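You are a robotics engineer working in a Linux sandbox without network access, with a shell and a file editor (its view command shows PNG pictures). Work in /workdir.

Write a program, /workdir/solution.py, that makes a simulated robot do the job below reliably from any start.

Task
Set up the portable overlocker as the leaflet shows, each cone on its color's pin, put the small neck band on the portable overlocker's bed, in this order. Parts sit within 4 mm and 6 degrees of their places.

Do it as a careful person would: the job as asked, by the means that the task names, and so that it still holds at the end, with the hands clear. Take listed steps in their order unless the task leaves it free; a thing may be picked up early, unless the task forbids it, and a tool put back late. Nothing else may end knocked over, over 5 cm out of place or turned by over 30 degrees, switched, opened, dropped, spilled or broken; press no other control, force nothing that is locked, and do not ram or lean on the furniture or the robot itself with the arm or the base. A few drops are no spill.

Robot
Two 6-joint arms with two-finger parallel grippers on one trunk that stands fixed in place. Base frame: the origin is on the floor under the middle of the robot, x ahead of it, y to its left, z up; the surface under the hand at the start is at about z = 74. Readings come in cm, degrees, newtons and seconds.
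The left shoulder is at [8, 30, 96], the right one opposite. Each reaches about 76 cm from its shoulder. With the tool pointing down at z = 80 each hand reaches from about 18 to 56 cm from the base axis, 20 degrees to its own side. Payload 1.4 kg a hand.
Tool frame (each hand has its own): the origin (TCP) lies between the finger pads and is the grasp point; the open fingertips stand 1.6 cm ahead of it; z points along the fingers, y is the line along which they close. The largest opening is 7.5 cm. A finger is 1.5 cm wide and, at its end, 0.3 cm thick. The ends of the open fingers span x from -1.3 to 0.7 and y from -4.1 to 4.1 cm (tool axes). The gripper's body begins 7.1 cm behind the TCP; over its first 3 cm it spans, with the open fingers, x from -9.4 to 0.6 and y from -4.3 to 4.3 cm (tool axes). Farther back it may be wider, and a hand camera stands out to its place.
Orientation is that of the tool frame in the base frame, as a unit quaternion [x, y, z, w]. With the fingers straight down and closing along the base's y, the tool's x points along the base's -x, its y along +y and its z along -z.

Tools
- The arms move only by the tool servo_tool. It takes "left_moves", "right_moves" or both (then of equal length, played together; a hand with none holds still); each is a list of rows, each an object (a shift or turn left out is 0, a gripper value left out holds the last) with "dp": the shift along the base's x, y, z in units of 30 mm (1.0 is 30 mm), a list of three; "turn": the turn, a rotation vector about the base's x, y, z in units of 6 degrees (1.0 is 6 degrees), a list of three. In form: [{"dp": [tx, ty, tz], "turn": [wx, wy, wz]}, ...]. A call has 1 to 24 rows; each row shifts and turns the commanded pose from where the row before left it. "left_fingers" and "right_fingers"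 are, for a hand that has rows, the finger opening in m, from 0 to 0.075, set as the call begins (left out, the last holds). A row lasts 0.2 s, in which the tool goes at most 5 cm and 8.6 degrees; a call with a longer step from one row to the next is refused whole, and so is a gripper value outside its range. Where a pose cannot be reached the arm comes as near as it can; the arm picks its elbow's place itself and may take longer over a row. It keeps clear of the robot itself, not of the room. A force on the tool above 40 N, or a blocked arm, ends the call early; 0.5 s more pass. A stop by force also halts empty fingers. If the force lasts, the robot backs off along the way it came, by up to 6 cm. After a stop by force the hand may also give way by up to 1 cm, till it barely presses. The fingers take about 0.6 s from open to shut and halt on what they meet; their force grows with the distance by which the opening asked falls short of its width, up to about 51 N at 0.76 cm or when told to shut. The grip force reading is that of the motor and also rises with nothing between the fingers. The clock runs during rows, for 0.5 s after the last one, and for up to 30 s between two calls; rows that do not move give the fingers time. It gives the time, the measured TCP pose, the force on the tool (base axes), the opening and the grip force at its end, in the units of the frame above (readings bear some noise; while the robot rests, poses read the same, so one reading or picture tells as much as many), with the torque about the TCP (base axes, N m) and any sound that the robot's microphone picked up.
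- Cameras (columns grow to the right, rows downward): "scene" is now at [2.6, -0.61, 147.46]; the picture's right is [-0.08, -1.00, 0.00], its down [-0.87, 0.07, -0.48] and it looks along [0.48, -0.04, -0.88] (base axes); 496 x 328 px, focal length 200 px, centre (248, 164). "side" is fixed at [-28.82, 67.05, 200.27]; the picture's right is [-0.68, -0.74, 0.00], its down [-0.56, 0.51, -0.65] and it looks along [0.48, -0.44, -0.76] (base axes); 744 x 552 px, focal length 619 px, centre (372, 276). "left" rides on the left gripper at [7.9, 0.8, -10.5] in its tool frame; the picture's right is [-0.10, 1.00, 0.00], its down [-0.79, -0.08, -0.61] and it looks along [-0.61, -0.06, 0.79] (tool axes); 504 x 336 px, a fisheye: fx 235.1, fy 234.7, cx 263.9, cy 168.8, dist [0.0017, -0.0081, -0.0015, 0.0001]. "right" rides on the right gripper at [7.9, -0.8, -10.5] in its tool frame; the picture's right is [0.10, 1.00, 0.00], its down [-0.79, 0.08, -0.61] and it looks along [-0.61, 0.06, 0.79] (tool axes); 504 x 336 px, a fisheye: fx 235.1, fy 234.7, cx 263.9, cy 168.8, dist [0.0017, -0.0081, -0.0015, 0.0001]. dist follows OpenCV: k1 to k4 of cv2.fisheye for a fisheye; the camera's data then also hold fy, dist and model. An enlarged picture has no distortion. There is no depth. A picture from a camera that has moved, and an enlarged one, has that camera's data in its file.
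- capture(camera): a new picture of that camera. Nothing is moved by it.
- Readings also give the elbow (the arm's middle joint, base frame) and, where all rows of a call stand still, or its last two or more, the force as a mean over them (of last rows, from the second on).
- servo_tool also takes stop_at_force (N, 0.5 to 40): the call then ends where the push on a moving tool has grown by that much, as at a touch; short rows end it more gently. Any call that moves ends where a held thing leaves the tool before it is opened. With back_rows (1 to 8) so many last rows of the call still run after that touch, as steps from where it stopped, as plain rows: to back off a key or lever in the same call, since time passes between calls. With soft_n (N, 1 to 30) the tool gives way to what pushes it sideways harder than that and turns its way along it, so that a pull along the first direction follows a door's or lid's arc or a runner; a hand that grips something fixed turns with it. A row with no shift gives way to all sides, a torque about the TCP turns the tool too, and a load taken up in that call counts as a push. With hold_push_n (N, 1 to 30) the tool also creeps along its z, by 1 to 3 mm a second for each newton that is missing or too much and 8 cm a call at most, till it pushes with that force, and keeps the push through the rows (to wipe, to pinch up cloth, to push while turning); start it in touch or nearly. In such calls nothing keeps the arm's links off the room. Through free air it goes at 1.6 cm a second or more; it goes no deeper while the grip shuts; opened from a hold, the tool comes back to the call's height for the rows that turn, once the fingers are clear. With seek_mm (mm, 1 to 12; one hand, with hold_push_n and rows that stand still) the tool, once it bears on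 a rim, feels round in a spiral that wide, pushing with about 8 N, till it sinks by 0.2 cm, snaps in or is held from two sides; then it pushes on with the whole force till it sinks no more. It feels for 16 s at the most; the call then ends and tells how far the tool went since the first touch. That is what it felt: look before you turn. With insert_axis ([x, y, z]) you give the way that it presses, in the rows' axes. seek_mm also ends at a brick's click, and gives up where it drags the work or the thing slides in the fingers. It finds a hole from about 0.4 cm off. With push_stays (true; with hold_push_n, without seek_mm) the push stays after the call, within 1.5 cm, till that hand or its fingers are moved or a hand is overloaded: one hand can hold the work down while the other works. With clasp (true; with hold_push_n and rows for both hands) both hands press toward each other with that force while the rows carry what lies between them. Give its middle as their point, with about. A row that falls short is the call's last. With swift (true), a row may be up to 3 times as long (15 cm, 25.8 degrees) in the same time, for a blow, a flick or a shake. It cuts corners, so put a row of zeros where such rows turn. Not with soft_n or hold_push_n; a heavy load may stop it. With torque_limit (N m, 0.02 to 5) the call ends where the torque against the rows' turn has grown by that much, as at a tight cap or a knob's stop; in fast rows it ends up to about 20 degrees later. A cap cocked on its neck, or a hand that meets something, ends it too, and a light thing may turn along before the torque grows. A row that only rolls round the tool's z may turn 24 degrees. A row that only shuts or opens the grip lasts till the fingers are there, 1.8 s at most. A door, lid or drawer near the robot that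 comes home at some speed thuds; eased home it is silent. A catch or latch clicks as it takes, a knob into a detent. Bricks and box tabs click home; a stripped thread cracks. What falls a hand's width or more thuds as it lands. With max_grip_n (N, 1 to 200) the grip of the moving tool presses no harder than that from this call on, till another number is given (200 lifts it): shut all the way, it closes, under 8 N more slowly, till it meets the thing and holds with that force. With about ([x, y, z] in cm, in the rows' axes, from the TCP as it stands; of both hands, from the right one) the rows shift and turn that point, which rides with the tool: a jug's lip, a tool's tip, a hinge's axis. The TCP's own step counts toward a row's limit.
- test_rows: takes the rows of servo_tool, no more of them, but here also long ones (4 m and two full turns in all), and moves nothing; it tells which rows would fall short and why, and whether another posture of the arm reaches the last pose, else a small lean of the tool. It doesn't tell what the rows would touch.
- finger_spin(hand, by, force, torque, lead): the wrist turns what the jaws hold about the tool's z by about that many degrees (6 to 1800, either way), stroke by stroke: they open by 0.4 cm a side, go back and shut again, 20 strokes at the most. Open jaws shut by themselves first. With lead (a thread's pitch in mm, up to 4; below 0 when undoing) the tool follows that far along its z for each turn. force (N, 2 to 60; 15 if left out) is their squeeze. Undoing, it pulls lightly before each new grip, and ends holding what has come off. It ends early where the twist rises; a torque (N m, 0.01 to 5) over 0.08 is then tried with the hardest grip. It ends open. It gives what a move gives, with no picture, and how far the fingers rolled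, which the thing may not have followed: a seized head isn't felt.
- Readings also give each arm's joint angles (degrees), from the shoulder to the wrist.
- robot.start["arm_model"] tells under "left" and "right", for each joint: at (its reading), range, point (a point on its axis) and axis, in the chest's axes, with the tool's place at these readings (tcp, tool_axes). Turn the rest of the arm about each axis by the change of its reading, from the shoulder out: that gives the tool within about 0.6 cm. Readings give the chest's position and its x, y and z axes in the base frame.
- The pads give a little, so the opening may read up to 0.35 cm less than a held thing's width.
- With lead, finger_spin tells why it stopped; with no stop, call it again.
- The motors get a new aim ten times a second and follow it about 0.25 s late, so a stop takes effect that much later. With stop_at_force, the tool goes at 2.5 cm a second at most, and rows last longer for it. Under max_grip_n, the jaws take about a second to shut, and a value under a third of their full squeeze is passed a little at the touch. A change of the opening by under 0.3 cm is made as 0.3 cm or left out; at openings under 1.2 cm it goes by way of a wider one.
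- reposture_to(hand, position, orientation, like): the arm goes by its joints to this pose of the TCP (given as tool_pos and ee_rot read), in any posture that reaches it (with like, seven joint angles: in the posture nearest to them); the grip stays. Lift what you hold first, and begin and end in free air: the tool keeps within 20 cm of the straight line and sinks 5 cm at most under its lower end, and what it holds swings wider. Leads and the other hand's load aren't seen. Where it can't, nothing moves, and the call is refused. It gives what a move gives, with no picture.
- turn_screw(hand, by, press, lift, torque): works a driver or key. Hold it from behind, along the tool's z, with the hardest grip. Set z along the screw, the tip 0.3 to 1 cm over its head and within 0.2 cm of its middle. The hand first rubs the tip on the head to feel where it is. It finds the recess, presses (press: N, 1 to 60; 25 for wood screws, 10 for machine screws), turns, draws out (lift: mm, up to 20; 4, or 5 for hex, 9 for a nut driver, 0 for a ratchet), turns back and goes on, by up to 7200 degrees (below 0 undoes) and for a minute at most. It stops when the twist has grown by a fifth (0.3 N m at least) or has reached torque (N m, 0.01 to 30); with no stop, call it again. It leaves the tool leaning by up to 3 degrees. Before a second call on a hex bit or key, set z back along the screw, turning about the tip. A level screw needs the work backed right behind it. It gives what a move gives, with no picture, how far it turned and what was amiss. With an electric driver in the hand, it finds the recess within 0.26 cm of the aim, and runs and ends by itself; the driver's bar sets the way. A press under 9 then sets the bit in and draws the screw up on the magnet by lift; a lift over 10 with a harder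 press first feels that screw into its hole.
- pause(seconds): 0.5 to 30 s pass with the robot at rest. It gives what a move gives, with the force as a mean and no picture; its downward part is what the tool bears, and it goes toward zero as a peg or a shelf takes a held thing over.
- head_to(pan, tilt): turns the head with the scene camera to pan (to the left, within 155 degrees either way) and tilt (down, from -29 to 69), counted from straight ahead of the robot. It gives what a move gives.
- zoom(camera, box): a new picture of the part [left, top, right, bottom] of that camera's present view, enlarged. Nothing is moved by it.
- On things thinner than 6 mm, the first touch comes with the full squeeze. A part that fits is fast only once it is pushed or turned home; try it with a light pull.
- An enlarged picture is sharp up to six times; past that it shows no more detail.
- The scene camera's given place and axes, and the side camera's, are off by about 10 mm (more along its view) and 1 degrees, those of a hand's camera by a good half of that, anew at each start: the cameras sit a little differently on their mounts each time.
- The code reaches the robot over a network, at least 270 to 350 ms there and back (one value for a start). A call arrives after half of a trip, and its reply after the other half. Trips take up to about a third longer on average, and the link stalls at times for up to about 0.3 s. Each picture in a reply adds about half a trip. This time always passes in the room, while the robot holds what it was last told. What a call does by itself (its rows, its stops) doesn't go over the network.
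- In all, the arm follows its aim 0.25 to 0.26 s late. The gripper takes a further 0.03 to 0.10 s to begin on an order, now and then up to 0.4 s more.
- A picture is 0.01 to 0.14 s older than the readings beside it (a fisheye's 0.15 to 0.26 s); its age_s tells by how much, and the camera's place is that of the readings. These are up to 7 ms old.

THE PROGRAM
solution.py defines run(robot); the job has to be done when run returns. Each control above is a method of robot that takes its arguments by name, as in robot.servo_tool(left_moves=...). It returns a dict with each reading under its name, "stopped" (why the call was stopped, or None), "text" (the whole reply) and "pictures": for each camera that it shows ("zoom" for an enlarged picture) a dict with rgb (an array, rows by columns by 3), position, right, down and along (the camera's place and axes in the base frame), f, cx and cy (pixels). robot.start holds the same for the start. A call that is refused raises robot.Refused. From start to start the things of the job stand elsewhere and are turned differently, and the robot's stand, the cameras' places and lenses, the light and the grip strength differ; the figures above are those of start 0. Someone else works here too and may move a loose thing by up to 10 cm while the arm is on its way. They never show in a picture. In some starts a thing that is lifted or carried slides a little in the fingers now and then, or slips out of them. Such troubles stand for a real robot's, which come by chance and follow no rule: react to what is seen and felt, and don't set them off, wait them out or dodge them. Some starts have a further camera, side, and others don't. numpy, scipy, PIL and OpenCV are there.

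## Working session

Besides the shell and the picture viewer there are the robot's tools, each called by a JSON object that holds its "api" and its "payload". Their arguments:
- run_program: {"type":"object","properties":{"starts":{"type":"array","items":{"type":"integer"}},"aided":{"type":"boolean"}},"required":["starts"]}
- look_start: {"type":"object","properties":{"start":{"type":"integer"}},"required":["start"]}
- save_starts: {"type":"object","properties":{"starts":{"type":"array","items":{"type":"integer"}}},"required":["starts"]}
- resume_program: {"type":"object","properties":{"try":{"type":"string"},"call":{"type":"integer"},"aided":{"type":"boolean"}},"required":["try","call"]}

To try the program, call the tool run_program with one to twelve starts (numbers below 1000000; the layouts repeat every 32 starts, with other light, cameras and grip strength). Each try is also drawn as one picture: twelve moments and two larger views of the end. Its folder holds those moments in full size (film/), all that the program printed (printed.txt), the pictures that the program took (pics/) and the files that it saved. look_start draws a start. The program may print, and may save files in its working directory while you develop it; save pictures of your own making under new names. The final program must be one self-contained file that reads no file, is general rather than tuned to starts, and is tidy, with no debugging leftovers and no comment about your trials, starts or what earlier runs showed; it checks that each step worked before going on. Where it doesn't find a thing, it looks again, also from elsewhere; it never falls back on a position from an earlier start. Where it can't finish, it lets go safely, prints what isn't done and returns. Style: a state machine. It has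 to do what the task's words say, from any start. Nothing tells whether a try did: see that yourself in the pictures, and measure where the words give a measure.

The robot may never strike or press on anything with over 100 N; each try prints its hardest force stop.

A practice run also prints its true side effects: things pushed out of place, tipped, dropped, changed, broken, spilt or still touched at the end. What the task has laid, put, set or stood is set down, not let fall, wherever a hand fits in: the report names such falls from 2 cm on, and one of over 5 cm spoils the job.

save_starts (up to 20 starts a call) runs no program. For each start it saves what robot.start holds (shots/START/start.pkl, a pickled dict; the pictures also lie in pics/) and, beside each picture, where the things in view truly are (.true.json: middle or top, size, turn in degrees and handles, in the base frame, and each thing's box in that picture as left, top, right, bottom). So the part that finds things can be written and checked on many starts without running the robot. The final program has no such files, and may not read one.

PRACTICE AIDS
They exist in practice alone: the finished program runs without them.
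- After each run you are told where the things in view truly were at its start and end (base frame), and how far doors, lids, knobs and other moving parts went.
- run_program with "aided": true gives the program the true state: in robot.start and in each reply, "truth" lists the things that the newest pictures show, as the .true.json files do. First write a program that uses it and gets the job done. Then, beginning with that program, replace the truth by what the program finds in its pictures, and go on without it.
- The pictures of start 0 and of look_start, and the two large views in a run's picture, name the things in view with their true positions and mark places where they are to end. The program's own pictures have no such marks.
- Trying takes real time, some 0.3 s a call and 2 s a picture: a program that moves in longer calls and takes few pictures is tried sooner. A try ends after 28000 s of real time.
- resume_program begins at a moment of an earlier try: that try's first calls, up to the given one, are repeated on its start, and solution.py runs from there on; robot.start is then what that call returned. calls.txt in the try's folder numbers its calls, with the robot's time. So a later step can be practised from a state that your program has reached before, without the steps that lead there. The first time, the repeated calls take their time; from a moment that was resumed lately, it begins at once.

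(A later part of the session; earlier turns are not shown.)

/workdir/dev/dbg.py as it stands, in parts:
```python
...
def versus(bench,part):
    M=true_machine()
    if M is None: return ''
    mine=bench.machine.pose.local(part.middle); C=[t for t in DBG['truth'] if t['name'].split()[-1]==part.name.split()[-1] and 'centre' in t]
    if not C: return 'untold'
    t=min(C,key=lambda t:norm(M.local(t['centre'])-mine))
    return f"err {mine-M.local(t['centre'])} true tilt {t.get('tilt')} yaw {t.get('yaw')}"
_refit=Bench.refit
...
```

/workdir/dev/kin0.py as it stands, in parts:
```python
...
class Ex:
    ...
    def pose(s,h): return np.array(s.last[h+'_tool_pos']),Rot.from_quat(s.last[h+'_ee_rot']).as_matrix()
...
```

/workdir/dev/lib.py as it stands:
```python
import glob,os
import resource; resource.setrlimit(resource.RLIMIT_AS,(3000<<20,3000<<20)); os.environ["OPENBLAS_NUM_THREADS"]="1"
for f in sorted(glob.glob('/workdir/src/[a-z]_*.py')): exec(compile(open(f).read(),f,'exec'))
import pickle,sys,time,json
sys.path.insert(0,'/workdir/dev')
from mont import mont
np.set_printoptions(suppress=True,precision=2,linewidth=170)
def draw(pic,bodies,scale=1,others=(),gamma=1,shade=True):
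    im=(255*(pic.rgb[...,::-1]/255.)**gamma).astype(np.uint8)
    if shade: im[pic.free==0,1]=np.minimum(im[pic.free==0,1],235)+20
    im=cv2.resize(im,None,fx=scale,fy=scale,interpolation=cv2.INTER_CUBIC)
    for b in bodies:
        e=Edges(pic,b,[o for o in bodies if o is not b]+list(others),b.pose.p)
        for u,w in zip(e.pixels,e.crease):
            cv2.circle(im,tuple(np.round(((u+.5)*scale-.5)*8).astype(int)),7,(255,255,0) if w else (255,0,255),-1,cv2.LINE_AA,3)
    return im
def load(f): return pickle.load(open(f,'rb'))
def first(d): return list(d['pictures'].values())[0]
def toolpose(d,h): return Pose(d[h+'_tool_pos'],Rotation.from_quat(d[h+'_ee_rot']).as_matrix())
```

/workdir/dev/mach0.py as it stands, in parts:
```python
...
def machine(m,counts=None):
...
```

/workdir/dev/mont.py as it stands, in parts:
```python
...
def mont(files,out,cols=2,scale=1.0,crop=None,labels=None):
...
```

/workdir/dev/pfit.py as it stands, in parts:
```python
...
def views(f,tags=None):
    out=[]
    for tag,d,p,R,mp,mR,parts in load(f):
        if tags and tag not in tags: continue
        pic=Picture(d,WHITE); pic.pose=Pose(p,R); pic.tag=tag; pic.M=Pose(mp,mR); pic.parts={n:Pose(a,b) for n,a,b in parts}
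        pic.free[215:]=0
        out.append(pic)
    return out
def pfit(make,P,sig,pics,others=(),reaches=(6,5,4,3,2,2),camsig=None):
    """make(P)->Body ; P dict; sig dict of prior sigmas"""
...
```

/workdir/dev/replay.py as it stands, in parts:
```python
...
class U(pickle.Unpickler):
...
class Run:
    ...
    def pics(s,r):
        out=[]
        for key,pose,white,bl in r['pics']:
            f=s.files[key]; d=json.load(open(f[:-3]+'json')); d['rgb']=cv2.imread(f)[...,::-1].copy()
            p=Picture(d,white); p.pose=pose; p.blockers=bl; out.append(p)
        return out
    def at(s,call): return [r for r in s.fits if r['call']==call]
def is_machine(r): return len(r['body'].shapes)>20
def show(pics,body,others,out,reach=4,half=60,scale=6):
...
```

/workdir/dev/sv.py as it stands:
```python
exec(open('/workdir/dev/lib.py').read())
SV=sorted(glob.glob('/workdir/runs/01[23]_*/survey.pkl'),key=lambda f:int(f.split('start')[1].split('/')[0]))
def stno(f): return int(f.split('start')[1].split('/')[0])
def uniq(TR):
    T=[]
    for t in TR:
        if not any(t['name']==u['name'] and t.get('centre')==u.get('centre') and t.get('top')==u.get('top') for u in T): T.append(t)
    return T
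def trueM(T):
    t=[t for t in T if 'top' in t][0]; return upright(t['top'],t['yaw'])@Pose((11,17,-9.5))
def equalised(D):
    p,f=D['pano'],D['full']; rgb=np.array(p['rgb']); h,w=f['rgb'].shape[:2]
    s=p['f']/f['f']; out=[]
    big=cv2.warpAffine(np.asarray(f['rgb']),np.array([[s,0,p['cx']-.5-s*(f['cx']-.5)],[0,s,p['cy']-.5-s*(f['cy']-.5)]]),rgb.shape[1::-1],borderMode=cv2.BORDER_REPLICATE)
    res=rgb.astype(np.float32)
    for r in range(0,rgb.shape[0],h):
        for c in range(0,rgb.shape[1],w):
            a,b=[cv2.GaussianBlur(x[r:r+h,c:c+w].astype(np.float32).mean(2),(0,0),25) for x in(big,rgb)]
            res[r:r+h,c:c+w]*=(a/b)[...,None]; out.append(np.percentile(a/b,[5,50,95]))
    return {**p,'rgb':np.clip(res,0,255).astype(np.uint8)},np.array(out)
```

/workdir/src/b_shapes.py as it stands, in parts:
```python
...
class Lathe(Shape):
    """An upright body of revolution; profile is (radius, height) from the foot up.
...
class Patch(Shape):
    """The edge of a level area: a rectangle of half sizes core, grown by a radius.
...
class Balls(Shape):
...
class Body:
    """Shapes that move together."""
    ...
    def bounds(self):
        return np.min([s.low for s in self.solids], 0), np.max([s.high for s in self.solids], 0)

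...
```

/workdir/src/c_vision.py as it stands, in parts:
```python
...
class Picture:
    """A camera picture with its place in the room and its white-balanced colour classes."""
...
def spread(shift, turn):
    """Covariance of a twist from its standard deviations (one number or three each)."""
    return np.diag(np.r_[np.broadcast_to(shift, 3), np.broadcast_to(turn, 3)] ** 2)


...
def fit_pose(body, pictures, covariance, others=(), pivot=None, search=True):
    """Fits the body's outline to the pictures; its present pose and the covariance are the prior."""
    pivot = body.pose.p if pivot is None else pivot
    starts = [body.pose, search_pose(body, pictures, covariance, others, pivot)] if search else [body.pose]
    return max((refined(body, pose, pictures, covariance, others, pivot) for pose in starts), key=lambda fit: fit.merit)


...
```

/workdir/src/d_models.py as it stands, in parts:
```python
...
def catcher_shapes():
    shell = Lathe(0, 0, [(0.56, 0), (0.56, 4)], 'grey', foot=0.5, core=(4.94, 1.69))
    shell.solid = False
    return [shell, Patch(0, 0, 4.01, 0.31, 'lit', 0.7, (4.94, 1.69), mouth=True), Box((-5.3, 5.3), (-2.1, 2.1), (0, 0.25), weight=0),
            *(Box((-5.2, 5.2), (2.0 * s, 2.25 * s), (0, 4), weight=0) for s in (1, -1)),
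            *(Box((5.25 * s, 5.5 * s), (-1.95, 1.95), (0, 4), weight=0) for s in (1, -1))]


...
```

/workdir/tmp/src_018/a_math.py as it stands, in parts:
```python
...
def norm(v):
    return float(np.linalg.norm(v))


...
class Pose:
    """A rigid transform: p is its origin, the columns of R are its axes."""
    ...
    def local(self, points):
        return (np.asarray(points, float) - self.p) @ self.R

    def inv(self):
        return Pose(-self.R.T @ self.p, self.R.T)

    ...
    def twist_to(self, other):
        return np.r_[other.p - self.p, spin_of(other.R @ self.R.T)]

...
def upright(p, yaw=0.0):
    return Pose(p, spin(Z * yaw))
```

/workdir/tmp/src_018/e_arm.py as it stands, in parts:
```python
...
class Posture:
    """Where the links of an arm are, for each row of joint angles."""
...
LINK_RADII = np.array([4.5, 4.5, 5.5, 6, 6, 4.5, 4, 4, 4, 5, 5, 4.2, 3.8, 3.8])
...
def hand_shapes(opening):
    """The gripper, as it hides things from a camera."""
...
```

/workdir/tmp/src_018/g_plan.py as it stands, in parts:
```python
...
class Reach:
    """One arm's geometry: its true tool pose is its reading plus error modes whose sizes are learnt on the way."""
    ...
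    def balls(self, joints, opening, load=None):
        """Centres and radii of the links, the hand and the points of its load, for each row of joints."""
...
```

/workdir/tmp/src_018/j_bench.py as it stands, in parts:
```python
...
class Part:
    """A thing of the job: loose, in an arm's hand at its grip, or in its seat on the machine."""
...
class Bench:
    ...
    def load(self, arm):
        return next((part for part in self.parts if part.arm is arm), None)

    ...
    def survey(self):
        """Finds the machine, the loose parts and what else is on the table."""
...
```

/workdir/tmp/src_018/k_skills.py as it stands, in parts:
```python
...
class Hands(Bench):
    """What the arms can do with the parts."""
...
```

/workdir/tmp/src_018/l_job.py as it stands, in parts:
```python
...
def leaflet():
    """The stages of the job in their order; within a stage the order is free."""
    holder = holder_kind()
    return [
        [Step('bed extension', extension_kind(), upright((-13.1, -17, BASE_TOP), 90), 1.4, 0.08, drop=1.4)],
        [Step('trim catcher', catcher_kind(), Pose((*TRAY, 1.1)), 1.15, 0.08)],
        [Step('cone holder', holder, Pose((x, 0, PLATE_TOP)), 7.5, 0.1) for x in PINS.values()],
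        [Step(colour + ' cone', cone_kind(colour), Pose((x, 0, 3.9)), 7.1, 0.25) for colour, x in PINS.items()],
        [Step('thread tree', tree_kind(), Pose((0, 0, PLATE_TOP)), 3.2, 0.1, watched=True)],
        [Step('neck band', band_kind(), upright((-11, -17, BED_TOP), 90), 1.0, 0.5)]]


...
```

View /workdir/start0/pics/000_scene.png

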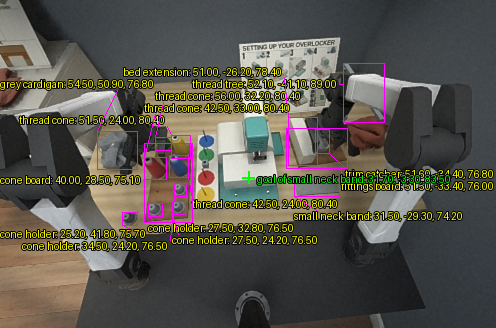

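View /workdir/start0/pics/000_side.png

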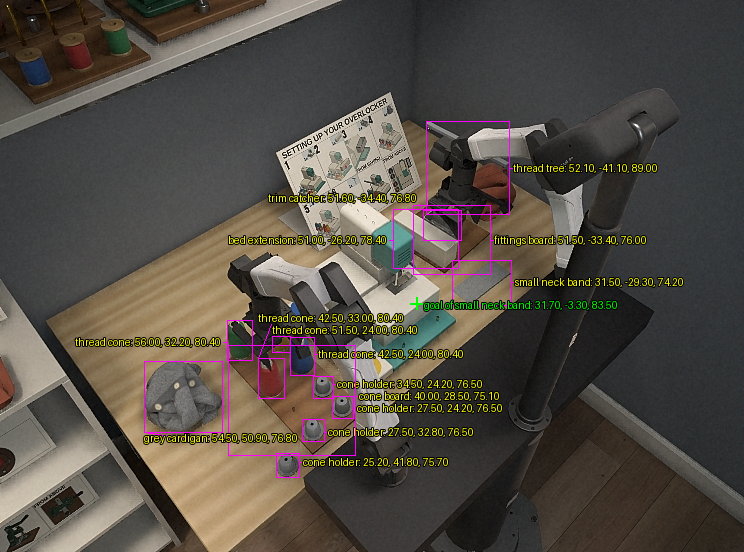

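```bash
cd /workdir && cat > dev/svtest.py <<'EOF'
exec(open('/workdir/dev/sv.py').read())
class FakeRig:
    def __init__(s,D):
        s.D=D; s.askew=Pose(); s.arms=[]
    def panorama(s,pts):
        p=Picture(equalised(s.D)[0]); p.pose=p.given@s.askew
        J=s.D['joints']; bl=[]
        for side,j in zip((1,-1),J):
            r=Reach(side); c,rad=r.balls(np.array(j),3.0); ch=np.r_[:len(LINK_RADII),-5:0]; P=Posture(side,np.array(j))
            bl+=[Body(hand_shapes(3.0),Pose(P.p[0],P.R[0])),Body([Balls(c[0,ch],rad[ch])])]
        p.blockers=bl; return p
def bench_for(D):
    steps=[s for st in leaflet() for s in st]
    global Rig
    keep=Rig; Rig=lambda robot:FakeRig(D)
    try: b=Hands(None,[Part(s.name,s.kind) for s in steps])
    finally: Rig=keep
    return b,steps
def test(f,save=True):
    D=load(f); T=uniq(D['truth']); M=trueM(T); b,steps=bench_for(D); t=time.time(); p=b.survey(); t=time.time()-t
    out=[]
    for part in b.parts:
        if not part.pose: out.append(f'{part.name}:LOST'); continue
        C=[u for u in T if u['name'].split()[-1]==part.name.split()[-1] and 'centre' in u]
        mine=b.machine.pose.local(part.middle); e=min((norm(mine-M.local(u['centre'])) for u in C),default=-1)
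        out.append(f'{part.name.split()[0][:3]}{part.name.split()[-1][:2]} {part.score:.2f}/{e:.1f}'+('L' if part.pose.tilt>45 else '')+('!!' if e>1.2 else ''))
    print(stno(f),f'{t:.1f}s',' '.join(out),'H',len(b.heaps),flush=True)
    if save: cv2.imwrite(f'/workdir/tmp/sv{stno(f)}.jpg',draw(p,[b.machine]+[q.body for q in b.parts if q.pose],shade=False))
    return b,p
if __name__=='__main__':
    for f in SV:
        if len(sys.argv)<2 or str(stno(f)) in sys.argv[1:]: test(f)
EOF
python - <<'EOF'
exec(open('/workdir/dev/sv.py').read())
D=load(SV[0]); print(D.keys(), D['joints'])
EOF
python dev/svtest.py
```

```text
dict_keys(['full', 'pano', 'truth', 'start', 'joints']) [array([  0.62, -19.43,  69.13,  84.51,   0.46,   0.18]), array([ -0.34, -19.92,  69.52,  84.61,  -0.4 ,  -0.3 ])]
0 8.3s bedex 0.96/0.4 trica 0.94/0.6 conho 0.95/0.3 conho 0.95/0.4 conho 0.96/0.4 conho 0.98/0.4 bluco 0.87/0.3 greco 0.83/0.4 redco 0.86/0.5 yelco 0.67/0.3 thrtr 0.81/0.5 necba 0.94/0.9 H 3
4 9.2s bedex 0.96/0.4 trica 0.88/0.6 conho 0.89/0.1 conho 0.93/0.4 conho 0.95/0.4 conho 0.96/0.4 bluco 0.74/0.4 greco 0.57/0.6 redco 0.83/0.3 yelco 0.85/0.3 thrtr 0.64/0.3 necba 0.97/1.0 H 3
7 7.1s bedex 0.91/0.7 trica 0.82/0.5 conho 0.81/0.3 conho 0.94/0.5 conho 0.95/0.4 conho 0.95/0.4 bluco 0.87/0.3 greco 0.79/0.4 redco 0.88/0.5 yelco 0.88/0.5 thrtr 0.90/0.2 necba 1.00/0.9 H 3
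11 7.7s bedex 0.96/0.6 trica 0.91/0.8 conho 0.93/0.4 conho 0.95/0.4 conho 0.96/0.4 conho 0.97/0.5 bluco 0.84/0.4 greco 0.77/0.5 redco 0.91/0.5 yelco 0.63/0.4 thrtr 0.90/0.1 necba 0.95/0.9 H 3
12 10.3s bedex 0.97/0.3 trica 0.84/0.6 conho 0.93/0.4 conho 0.94/0.5 conho 0.94/0.4 conho 0.94/0.3 bluco 0.80/0.4 greco 0.46/0.6L redco 0.87/0.5 yelco 0.74/0.5 thrtr 0.86/0.2 necba 0.84/0.9 H 3
13 8.5s bedex 0.94/0.4 trica 0.92/0.5 conho 0.72/0.3 conho 0.90/0.4 conho 0.90/0.4 conho 0.91/0.5 bluco 0.85/0.4 greco 0.81/0.4 redco 0.88/0.3 yelco 0.90/0.3 thrtr 0.91/0.3 necba 0.96/0.9 H 3
14 9.6s bedex 0.95/0.4 trica 0.88/0.6 conho 0.90/0.4 conho 0.92/0.4 conho 0.94/0.4 conho 0.95/0.5 bluco 0.77/0.4 greco 0.73/0.4 redco 0.78/0.5L yelco 0.64/0.4 thrtr 0.83/0.2 necba 0.69/0.7 H 3
16 8.9s bedex 0.94/0.5 trica 0.83/0.8 conho 0.82/0.4 conho 0.83/0.2 conho 0.90/0.4 conho 0.93/0.3 bluco 0.84/0.4 greco 0.42/0.9L redco 0.91/0.4 yelco 0.68/0.4 thrtr 0.85/0.2 necba 0.99/1.0 H 3
17 8.5s bedex 0.82/0.2 trica 0.83/0.7 conho 0.97/0.5 conho 0.98/0.4 conho 0.99/0.4 conho 0.99/0.4 bluco 0.82/0.4 greco 0.66/0.7 redco 0.89/0.1 yelco 0.72/0.2 thrtr 0.87/0.3 necba 0.99/1.0 H 3
19 9.6s bedex 0.94/0.4 trica 0.92/0.5 conho 0.95/0.3 conho 0.96/0.3 conho 0.97/0.4 conho 0.99/0.3 bluco 0.84/0.2 greco 0.78/0.5 redco 0.88/0.5 yelco 0.67/0.4 thrtr 0.83/0.1 necba 0.86/1.0 H 3
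22 9.4s bedex 1.00/0.3 trica 0.95/0.7 conho 0.82/0.5 conho 0.86/0.4 conho 0.91/0.4 conho 0.95/0.3 bluco 0.90/0.3 greco 0.76/0.6 redco 0.85/0.3 yelco 0.77/0.4 thrtr 0.93/0.8 necba 0.95/0.9 H 4
25 7.8s bedex 0.91/0.4 trica 0.83/1.0 conho 0.93/0.4 conho 0.94/0.4 conho 0.94/0.5 conho 0.95/0.4 bluco 0.88/0.4 greco 0.84/0.4 redco 0.84/0.3 yelco 0.41/1.0L thrtr 0.82/0.1 necba 0.92/0.9 H 3
27 7.4s bedex 0.95/0.4 trica 0.95/0.7 conho 0.90/0.4 conho 0.92/0.4 conho 0.93/0.4 conho 0.94/0.5 bluco 0.85/0.5 greco 0.81/0.4 redco 0.91/0.5 yelco 0.70/0.6 thrtr 0.80/0.2 necba 0.93/1.0 H 3
28 8.8s bedex 0.92/0.3 trica 0.82/0.6 conho 0.75/0.3 conho 0.89/0.4 conho 0.97/0.5 conho 0.97/0.4 bluco 0.86/0.5 greco 0.76/0.6 redco 0.87/0.4 yelco 0.61/0.8L thrtr 0.93/0.1 necba 1.00/1.0 H 3
```

```bash
cd /workdir && grep -v -e STOPPED -e '== [AGC]' runs/018_start0/log.txt | sed 's/true tilt/T/; s/cone holder/holder/; s/  */ /g' | cut -c1-135 | sed -n '12,75p'; tail -3 runs/018_start0/printed.txt; cat dev/x9.py
```

```text
[31|64|34] mount left q1.00 [ 0.97 -0.39 -0.99 0.16 0.32 -0. ] [225.69 229.67 218. ]
[31|64|35] learn left q0.81 n473 [-0.37 -0.04 -0.11 -0.39 -0.4 0.03]
[33|69|37] mount left q0.96 [ 0.97 -0.38 -0.98 0.18 0.29 0.02] [213.4 217.08 206. ]
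[33|69|37] learn left q0.89 n426 [-0.24 -0.12 -0.05 -0.17 0.01 -0.32]
[35|73|39] learn left q0.87 n428 [-0.01 0.02 -0.04 0.07 -0.06 -0.05]
[36|77|41] == PLAN bed extension 2.4 right w5.5 [ 50.14 -27.39 74.55] 0.2(t20 h4) 2.2(t20 h90) final 
[39|84|43] learn right q0.53 n88 [-0.07 -0.39 0. -0.32 -0.14 -0.1 ]
[39|84|43] refit bed extension q0.85 at [ 8.16 -40.05 0.66] t0.9 y4.9 d0.36/0.8 err [-0.08 -0.14 -0.09] T 0 yaw -86.0
[41|86|44] learn right q0.39 n51 [ 0. -0.01 0.01 -0.02 0.04 -0.04]
[41|86|44] refit bed extension q0.72 at [ 8.23 -40.11 0.86] t0.2 y4.4 d0.22/0.9 err [-0.06 -0.22 0.11] T 0 yaw -86.0
[43|90|45] grip 5.45 of 5.5
[45|92|47] learn right q0.46 n63 [-0.08 -0. -0.04 -0.04 0.08 0.01]
[45|92|47] refit bed extension q0.81 at [ 8.16 -40.04 3.79] t0.3 y4.5 d0.23/0.5 err [-0.04 -0.16 0.24] T 0 yaw -85.0
[49|106|54] refit bed extension q0.93 at [-13.27 -16.53 6.03] t0.9 y90.6 d0.21/0.2 err [-0.14 -0.08 -0.02] T 1 yaw 1.0
[49|106|54] == SEAT bed extension
[52|109|56] refit bed extension q0.87 at [-13.11 -16.9 4.23] t0.3 y89.9 d0.11/0.4 err [-0.13 0.11 -0.02] T 1 yaw 0.0
[56|112|58] refit bed extension q0.88 at [-13.1 -16.99 4.32] t0.4 y90.0 d0.10/0.3 err [-0.12 0.12 -0.03] T 1 yaw 0.0
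[57|114|59] lower F5 h 1.95 [-0.19 0.22] [-0.6 -0.5 -2.7]
[58|116|60] lower F8 h 1.39 [-0.16 0.15] [-1.1 -0.6 0.1]
[61|120|61] refit bed extension q0.98 at [-13.11 -16.73 1.93] t1.2 y90.3 d0.52/1.4 err [-0.1 0.09 -0.22] T 0 yaw 0.0
[69|125|66] survey M [41.54 12.67 74. ] 0.1 lost [] heaps 3
[69|125|70] == PLAN trim catcher 3.2 right w0.25 [ 50.89 -35.66 74.43] 1.6(t50 h5) 1.0(t50 h0) final 
[73|142|74] refit trim catcher q0.62 at [ 9.38 -48.5 0.59] t1.0 y3.5 d0.26/1.8 err [ 0.45 -0.38 -0.21] T 0 yaw 4.0
[75|144|75] refit trim catcher q0.62 at [ 9.3 -48.3 0.61] t0.7 y3.1 d0.22/0.8 err [ 0.39 -0.18 -0.19] T 0 yaw 4.0
[77|149|76] grip 0.23 of 0.25
[79|150|78] learn right q0.43 n32 [0. 0. 0. 0. 0. 0.]
[79|150|78] refit trim catcher q0.54 at [ 9.17 -48.26 3.45] t0.8 y2.4 d0.23/1.0 err [ 0.25 -0.15 -0.05] T 0 yaw 3.0
[81|153|79] learn right q0.45 n44 [ 0.16 0.18 0.06 0.1 -0.14 -0.03]
[81|153|79] refit trim catcher q0.78 at [ 9.56 -29.46 4.61] t0.5 y0.5 d0.08/0.4 err [0.38 0.14 0.11] T 1 yaw 1.0
[81|153|80] == SEAT trim catcher
[85|157|82] learn right q0.34 n28 [0. 0. 0. 0. 0. 0.]
[85|157|82] refit trim catcher q0.70 at [ 9.69 -29.79 2.88] t0.1 y0.0 d0.05/0.2 err [0.39 0.01 0.08] T 1 yaw 1.0
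[89|161|83] learn right q0.31 n26 [0. 0. 0. 0. 0. 0.]
[89|161|83] refit trim catcher q0.73 at [ 9.7 -29.69 2.98] t0.2 y0.1 d0.06/0.2 err [0.4 0.11 0.18] T 1 yaw 1.0
[90|163|84] lower F5 h 1.13 [0.16 0.02] [ 0.7 0.1 -2.1]
[92|164|85] learn right q0.29 n23 [0. 0. 0. 0. 0. 0.]
[92|164|85] refit trim catcher q0.69 at [ 9.68 -29.75 2.66] t0.3 y-0.0 d0.03/0.2 err [0.28 0.06 0.16] T 1 yaw 1.0
[93|166|86] lower F5 h 1.08 [0.14 0.03] [ 1.2 0.1 -2.4]
[95|167|87] learn right q0.32 n26 [0. 0. 0. 0. 0. 0.]
[95|167|87] refit trim catcher q0.77 at [ 9.8 -29.66 2.84] t0.3 y0.1 d0.02/0.1 err [0.29 0.03 0.14] T 0 yaw 1.0
[99|171|89] learn right q0.29 n25 [0. 0. 0. 0. 0. 0.]
[99|171|89] refit trim catcher q0.72 at [ 9.62 -29.92 2.93] t0.3 y0.2 d0.01/0.1 err [ 0.33 -0.03 0.13] T 1 yaw 1.0
[103|174|91] learn right q0.33 n28 [0. 0. 0. 0. 0. 0.]
[103|174|91] refit trim catcher q0.74 at [ 9.76 -29.83 3. ] t0.2 y0.2 d0.02/0.1 err [0.26 0.08 0.1 ] T 1 yaw 1.0
[104|177|92] lower F5 h 1.18 [ 0.45 -0.02] [ 1.9 1.4 -2. ]
[106|178|93] learn right q0.27 n21 [0. 0. 0. 0. 0. 0.]
[106|178|93] refit trim catcher q0.71 at [ 9.7 -29.92 2.54] t0.7 y0.4 d0.03/0.6 err [ 0.32 -0.01 0.14] T 1 yaw 1.0
[110|181|95] learn right q0.36 n30 [0. 0. 0. 0. 0. 0.]
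[110|181|95] refit trim catcher q0.78 at [ 9.71 -29.45 3.04] t0.6 y0.0 d0.03/0.4 err [0.19 0.06 0.04] T 0 yaw 1.0
[111|183|96] lower F5 h 1.19 [0.28 0.08] [-0.4 -0.2 -2.1]
[113|184|97] learn right q0.32 n24 [0. 0. 0. 0. 0. 0.]
[113|184|97] refit trim catcher q0.75 at [ 9.81 -29.61 2.63] t0.6 y-0.3 d0.03/0.1 err [ 0.29 -0.11 0.13] T 1 yaw 1.0
[117|188|99] learn right q0.27 n23 [0. 0. 0. 0. 0. 0.]
[117|188|99] refit trim catcher q0.69 at [ 9.46 -29.78 2.99] t0.2 y0.2 d0.02/0.1 err [0.27 0.01 0.09] T 1 yaw 1.0
[118|190|100] lower F5 h 1.13 [0.19 0.11] [ 2.7 -0.6 -2. ]
[120|191|101] learn right q0.28 n23 [0. 0. 0. 0. 0. 0.]
[120|191|101] refit trim catcher q0.68 at [ 9.55 -29.68 2.72] t0.4 y0.3 d0.02/0.4 err [0.26 0.12 0.12] T 1 yaw 1.0
[124|195|102] learn right q0.34 n27 [0. 0. 0. 0. 0. 0.]
[124|195|102] refit trim catcher q0.64 at [ 9.74 -29.83 2.86] t0.0 y0.1 d0.04/0.1 err [ 0.25 -0.13 0.06] T 1 yaw 1.0
[128|198|105] learn right q0.31 n26 [0. 0. 0. 0. 0. 0.]
[128|198|105] refit trim catcher q0.66 at [ 9.81 -29.64 2.95] t0.3 y0.1 d0.07/0.2 err [0.22 0.17 0.05] T 0 yaw 1.0
[129|201|106] lower F5 h 0.12 [ 0.08 -0.02] [-0.1 0.2 0.8]
[132|205|108] learn right q0.48 n44 [ 0.06 -0.11 -0.01 -0.04 -0.04 0.08]
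[132|205|108] refit trim catcher q0.84 at [ 9.94 -29.79 1.17] t0.2 y0.4 d0.08/0.5 err [ 0.24 -0.08 -0.03] T 0 yaw 1.0
setback: the green cone is not in the hand as it was
not done: green cone, red cone, yellow cone, thread tree, neck band
real 326s, cpu 48s, 382 calls
def run(robot):
    job=Job(robot); h=job.hands; job.start(); job.survey(); job.calibrate(); L=[]
    M=h.machine.pose
    def first_pic(): return list(DBG['last']['pictures'].values())[0]
    def named(n): return [p for p in h.parts if p.name.endswith(n)]
    for arm,part,dist,n in ((job.arms[0],max(named('holder'),key=lambda p:p.pose.p[1]),(18,27),7),(job.arms[0],named('red cone')[0],(22,32),6),(job.arms[1],named('catcher')[0],(19,30),8)):
        bear=[]; point=part.middle; h.park(h.rig.other(arm))
        for k in range(n):
            def taste(j,e):
                v=unit(e-point); return 6*sum(ramp(v@b,0.8,0.99) for b in bear)+0*v[:,0]
            j=h.viewpoint(arm,part.pose(part.kind.skin[::5]),dist,taste,part)
            if j is None: continue
            try: h.travel_to(arm,j)
            except Setback: continue
            pic=h.hand_look(arm); bear.append(unit(pic.pose.p-point)); d0=first_pic()
            h.refit(part,[pic],spread(.3,1),True)
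            u=pic.project(part.pose(part.kind.skin)); z=arm.close_up(pic,pic.pose.p+pic.rays((u.min(0)+u.max(0))/2),min(np.ptp(u,axis=0).max()/2+8,160))
            for d,p in ((d0,pic),(first_pic(),z)):
                L.append((part.name,d,p.pose,p.white,p.blockers,[h.machine]+h.things(part),part.pose,M,DBG['truth']))
    dump(); pickle.dump(L,open('views.pkl','wb'))
```

```bash
cd /workdir && cat dev/pfit.py; cat > tmp/t.py <<'EOF'
exec(open('/workdir/dev/replay.py').read())
R=Run('018')
ims=[]
for c in (73,75,79,81,89,128,132):
    for r in R.at(c):
        if not is_machine(r):
            P=R.pics(r); b=Body(catcher_shapes(),r['fit'].pose)
            ims+=show(P,b,r['others'],None,half=70,scale=4)
cv2.imwrite('tmp/a.jpg',np.vstack([np.hstack(ims[:3]),np.hstack(ims[4:7])]))
print([t for t in r['truth'] if 'catch' in t['name']])
EOF
python tmp/t.py
```

```text
exec(open('/workdir/dev/lib.py').read())
def views(f,tags=None):
    out=[]
    for tag,d,p,R,mp,mR,parts in load(f):
        if tags and tag not in tags: continue
        pic=Picture(d,WHITE); pic.pose=Pose(p,R); pic.tag=tag; pic.M=Pose(mp,mR); pic.parts={n:Pose(a,b) for n,a,b in parts}
        pic.free[215:]=0
        out.append(pic)
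    return out
def pfit(make,P,sig,pics,others=(),reaches=(6,5,4,3,2,2),camsig=None):
    """make(P)->Body ; P dict; sig dict of prior sigmas"""
    names=list(sig); x0=np.array([P[n] for n in names],float); x=x0.copy(); S=np.array([sig[n] for n in names],float)
    poses0=[p.pose for p in pics]; G=np.unique([getattr(p,'group',1000+i) for i,p in enumerate(pics)],return_inverse=True)[1]; NG=G.max()+1; cam=np.zeros((NG,6))
    def B(x): return make({**P,**dict(zip(names,x))})
    for reach in reaches:
        b=B(x); J=[];r=[];w=[]
        for i,pic in enumerate(pics):
            e=Edges(pic,b,list(others)+getattr(pic,'others',[]),pic.pose.p)
            if not len(e): continue
            off,cl=e.measure(reach); cols=[]
            n0=len(b.outline(pic.pose.p)[0])
            for k in range(len(x)):
                for h in(1e-3,-1e-3):
                    y=x.copy(); y[k]+=h; rows=B(y).outline(pic.pose.p)[0]
                    if len(rows)==n0: break
                cols.append(np.clip(((pic.project(rows[e.index,:3])-e.pixels)*e.normals).sum(1)/h,-300,300))
            C=np.zeros((len(e),6*NG)); C[:,6*G[i]:6*G[i]+6]=-e.motion_across
            J.append(np.c_[np.array(cols).T,C]); r.append(off); w.append(cl*e.weights*getattr(pic,'wt',1))
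        J=np.vstack(J); r=np.concatenate(r); w=np.concatenate(w)
        cs=np.tile(camsig if camsig is not None else [1e-3]*6,NG); pr=1/np.r_[S,cs]**2; step=np.zeros(J.shape[1])
        for tol in np.linspace(.6,.3,4)*reach:
            t=w/(1+((r-J@step)/tol)**2)**2; H=(J.T*t)@J+np.diag(pr)
            step=np.linalg.solve(H,(J.T*t)@r-pr*np.r_[x-x0,cam.ravel()])
        x+=step[:len(x)]; cam+=step[len(x):].reshape(-1,6)
        for pic,p0,c in zip(pics,poses0,cam[G]): pic.pose=p0.moved(c)
    sd=np.sqrt(np.diag(np.linalg.inv(H)))
    print(' '.join(f'{n}={v:.2f}±{s:.2f}' for n,v,s in zip(names,x,sd)),'| agree',(w*(abs(r-J@step)<1)).sum()/len(w))
    if camsig is not None: print(cam)
    return {**P,**dict(zip(names,x))}
def crops(pics,bodies,centre,half=70,scale=4,cols=3,out='/workdir/tmp/m.png',raw=False):
    ims=[]
    for p in pics:
        u=p.project(np.array([centre]))[0]
        if not p.shows(u[None])[0]: continue
        for bs in ([[]] if raw else [])+[bodies]:
            im=cv2.copyMakeBorder(draw(p,bs,scale,gamma=.7,shade=False),*[half*scale]*4,0); x,y=(u*scale).astype(int)
            ims.append(im[y:y+2*half*scale,x:x+2*half*scale].copy())
    mont(ims,out,cols)
def oldviews(pred):
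    out=[]
    for v in load('/workdir/tmp/V.pkl'):
        for d,pp,pR,free in v[3][:4]:
            if not pred(v,pp): continue
            p=Picture(d,WHITE); p.pose=upright((42.7,13.7,74)).inv()@Pose(pp,pR); p.tag=f'{v[0]}{v[1]}'
            if free is not None: p.free=free
            out.append(p)
    return out
def wire(pic,body,scale=2,gamma=.7):
    im=draw(pic,[],scale,gamma=gamma,shade=False)
    for s in body.solids:
        sh=s
        if isinstance(s,Hull): 
            c=s.pieces[0]; h=ConvexHull(c); E=set()
            for i,sm in enumerate(h.simplices):
                for k,n in enumerate(h.neighbors[i]):
                    if abs(h.equations[i,:3]@h.equations[n,:3])<.999: E.add(tuple(sorted(np.delete(sm,k))))
            pts=np.vstack([c[a]+np.outer(np.linspace(0,1,20),c[b]-c[a]) for a,b in E]); col=(0,255,255)
        else:
            w=s.weight; s.weight=1; r=s.outline(body.pose.local(pic.pose.p)); s.weight=w; pts=r[r[:,9]>0,:3]+.04*r[r[:,9]>0,6:9]; col=(255,0,255) if w else (0,255,255)
        pts=body.pose(pts); pts=pts[~body.hides(pts,pic.pose.p)] if len(pts) else pts
        for u in (pic.project(pts) if len(pts) else []): cv2.circle(im,tuple(np.round(((u+.5)*scale-.5)*8).astype(int)),8,col,-1,cv2.LINE_AA,3)
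    return im
[{'name': 'trim catcher', 'centre': [52.4, -16.0, 77.2], 'size': [11.0, 4.5, 4.0], 'yaw': 1.0, 'tilt': 0, 'foot_top_z': [75.2, 79.2]}]
```

View /workdir/tmp/a.jpg

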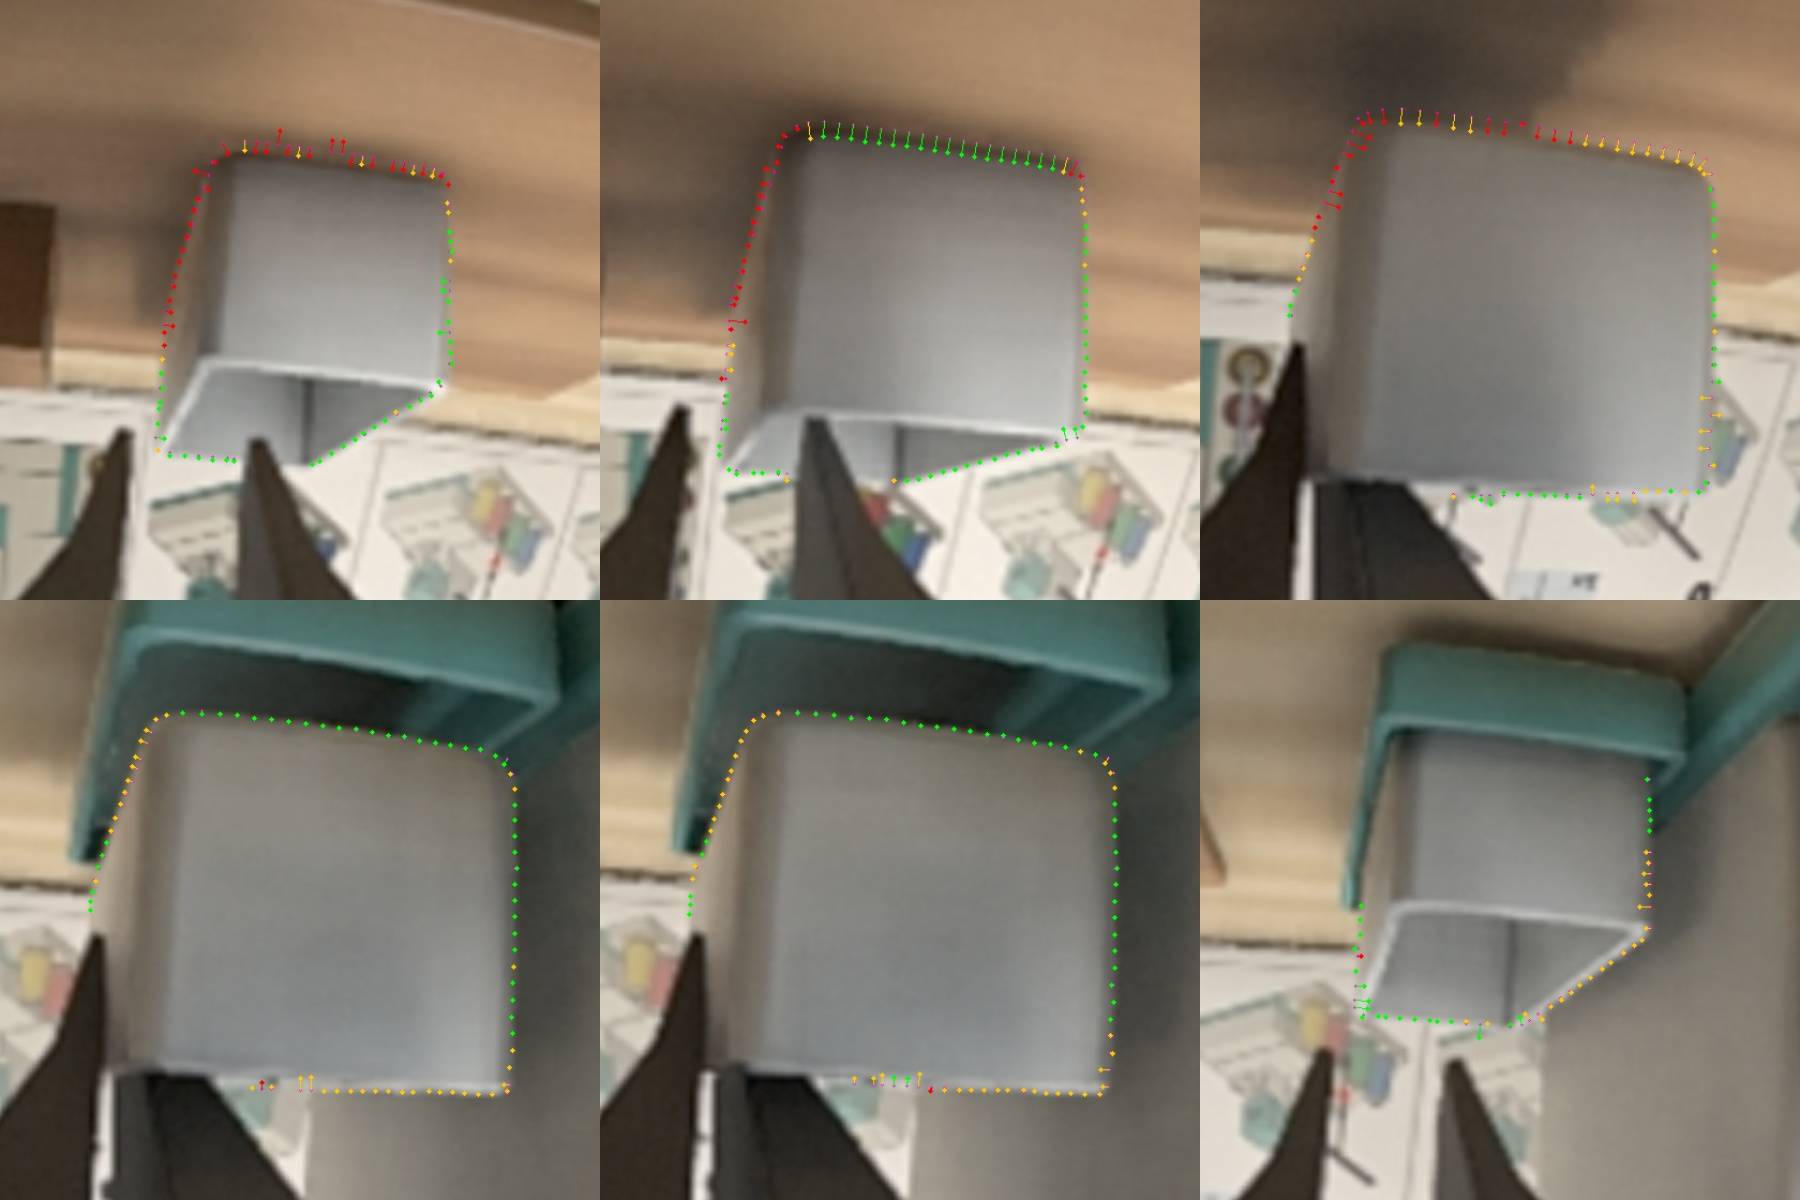

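```bash
cd /workdir && cat > tmp/t.py <<'EOF'
exec(open('/workdir/dev/replay.py').read())
L=U(open('runs/020_start0/views.pkl','rb')).load()
ims=[]
for i,(name,d,pose,white,bl,others,pp,M,T) in enumerate(L):
    if 'catch' in name and d.get('dist') is None:
        print(i,M.local(pose.p),[t['centre'] for t in T if 'catch' in t['name']])
        ims.append(cv2.resize((255*(np.array(d['rgb'])[...,::-1]/255.)**.7).astype(np.uint8),(560,560)))
mont(ims,'tmp/a.png',3)
EOF
python tmp/t.py
```

```text
27 [ -8.26 -43.75  23.79] [[51.6, -34.4, 76.8]]
29 [-13.92 -51.41   8.45] [[51.6, -34.4, 76.8]]
31 [  1.27 -58.47  16.78] [[51.6, -34.4, 76.8]]
33 [ -9.28 -67.73   8.64] [[49.6, -32.2, 76.8]]
35 [  6.86 -33.36  24.31] [[49.6, -32.2, 76.8]]
37 [-12.43 -35.85  15.02] [[49.6, -32.2, 76.8]]
39 [  3.17 -57.22  19.1 ] [[49.6, -32.2, 76.8]]
41 [-16.13 -52.61   6.42] [[49.6, -32.2, 76.8]]
```

View /workdir/tmp/a.png

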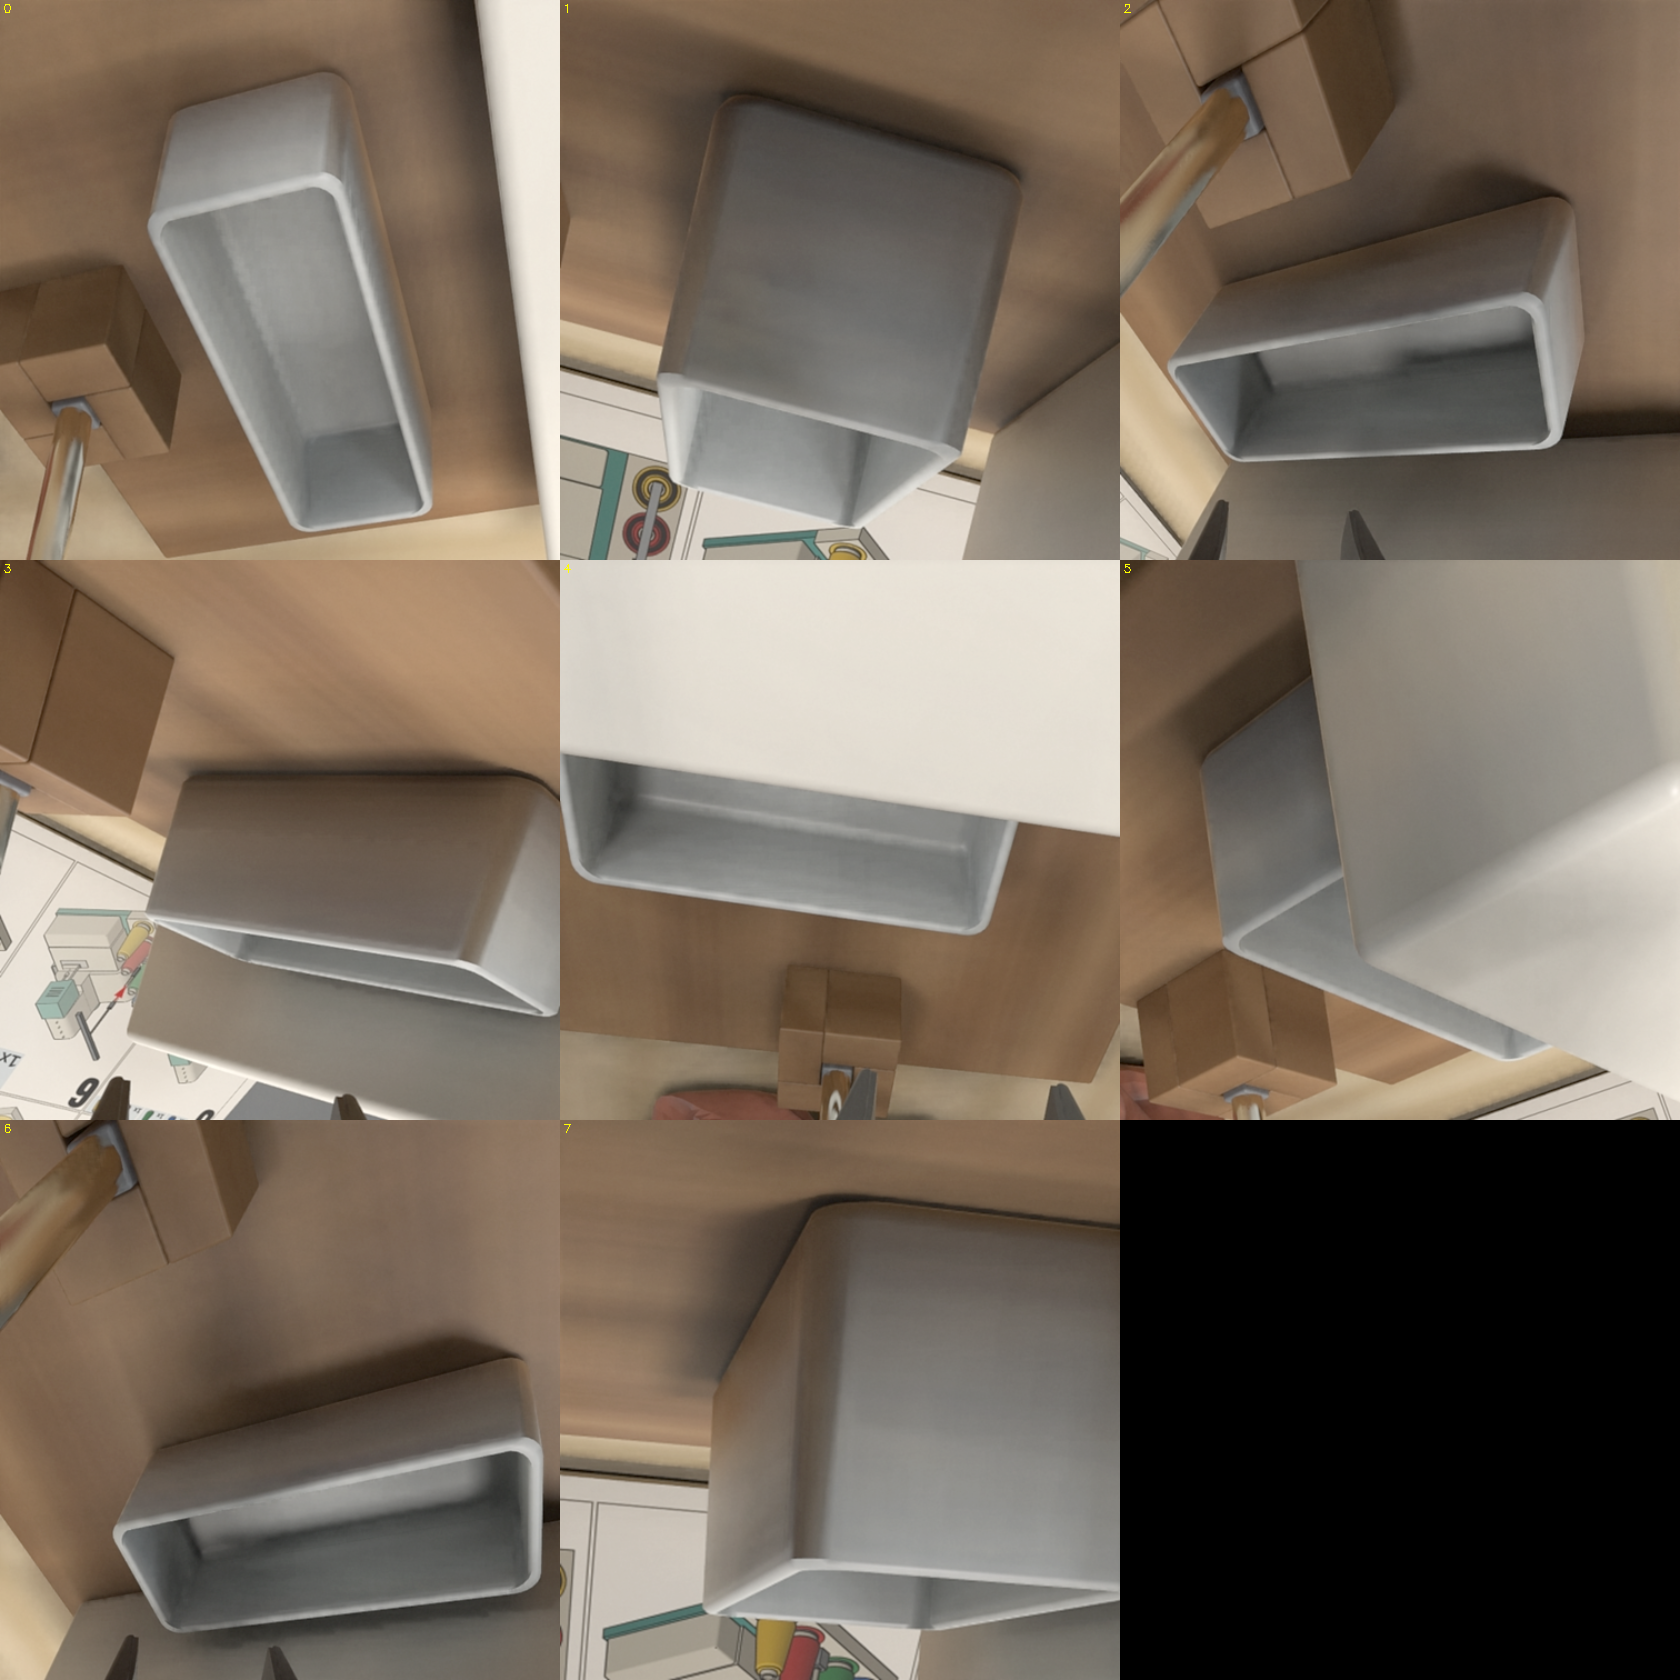

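```bash
cd /workdir && cat > tmp/t.py <<'EOF'
exec(open('/workdir/dev/replay.py').read())
src=open('/workdir/dev/pfit.py').read().split('\n',1)[1]; exec(src)
L=U(open('runs/020_start0/views.pkl','rb')).load()
TM=upright((42.7,13.7,74))
def make(P):
    r=P['r']; core=(P['a']-r,P['b']-r); f=P['f']; t=P['t']
    shell=Lathe(0,0,[(r-f,0),(r-.3*f,.3*f),(r,f),(r,4-t),(r-t,4)],'grey',foot=0.5,core=core,step=0.1)
    shell.solid=False
    return Body([shell,Patch(0,0,4.01,r-P['w'],'lit',0.7,core,mouth=True,step=.1),Patch(0,0,4.01,r-P['o'],'lit',0.7,core,step=.1)]+catcher_shapes()[2:])
P=dict(r=.56,a=5.5,b=2.25,f=.2,t=.05,w=.25,o=.05)
pics=[]
for i in (27,29,31,33,39,41):
    name,d,pose,white,bl,others,pp,M,T=L[i]
    t=[t for t in T if 'catch' in t['name']][0]
    tp=M@TM.inv()@upright(np.array(t['centre'])-2*Z,t['yaw'])
    p=Picture(d,white); p.pose=pose; p.blockers=bl
    p.blockers=[]
    oth=[o for o in others if len(o.shapes)==1 and o.bounds()[1][2]>7]
    fit=fit_pose(make(P).at(tp),[p],spread(.4,1.5),oth,tp(2*Z))
    print(i,fit.quality,tp.twist_to(fit.pose))
    p.pose=fit.pose.inv()@pose; p.others=[o.at(fit.pose.inv()@o.pose) for o in oth]; pics.append(p)
P=pfit(make,P,dict(r=.2,f=.2,t=.05,w=.1,o=.1,b=.03),pics,camsig=[.5]*3+[1.5]*3,reaches=(6,6,5,4,3,3))
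ims=[]
for p in pics: ims+=show([p],make(P),p.others,None,half=70,scale=2)
cv2.imwrite('tmp/a.jpg',np.vstack([np.hstack(ims[:3]),np.hstack(ims[3:])]))
EOF
python tmp/t.py
```

```text
27 0.7097448584453626 [ 0.05 -0.73  0.24 -0.73 -0.47  0.11]
29 0.355436911199883 [ 0.48 -0.52 -0.05 -0.5  -0.44  0.91]
31 0.77320067611522 [ 0.   -0.41  0.17 -0.55  0.09  0.71]
33 0.8664178804310753 [-0.06 -0.51 -0.07  0.83 -0.12 -1.79]
39 0.8135614158931215 [-0.02 -0.45  0.21 -0.58 -0.05 -0.78]
41 0.056933099178017164 [ 0.02  0.03 -0.01 -0.34  0.42  0.06]
r=0.58±0.01 f=0.34±0.05 t=0.01±0.01 w=0.26±0.00 o=0.02±0.00 b=2.24±0.01 | agree 0.5032803401503773
[[-0.03 -0.01 -0.13 -0.12 -0.25  0.07]
 [-0.13 -0.22  0.02  0.1  -0.01  0.51]
 [ 0.    0.06  0.04 -0.22 -0.04  0.01]
 [ 0.01  0.21 -0.12  0.2  -0.06 -0.28]
 [-0.02  0.09  0.08 -0.35 -0.06 -0.03]
 [-0.15  0.13  0.24 -0.19  0.19  0.66]]
```

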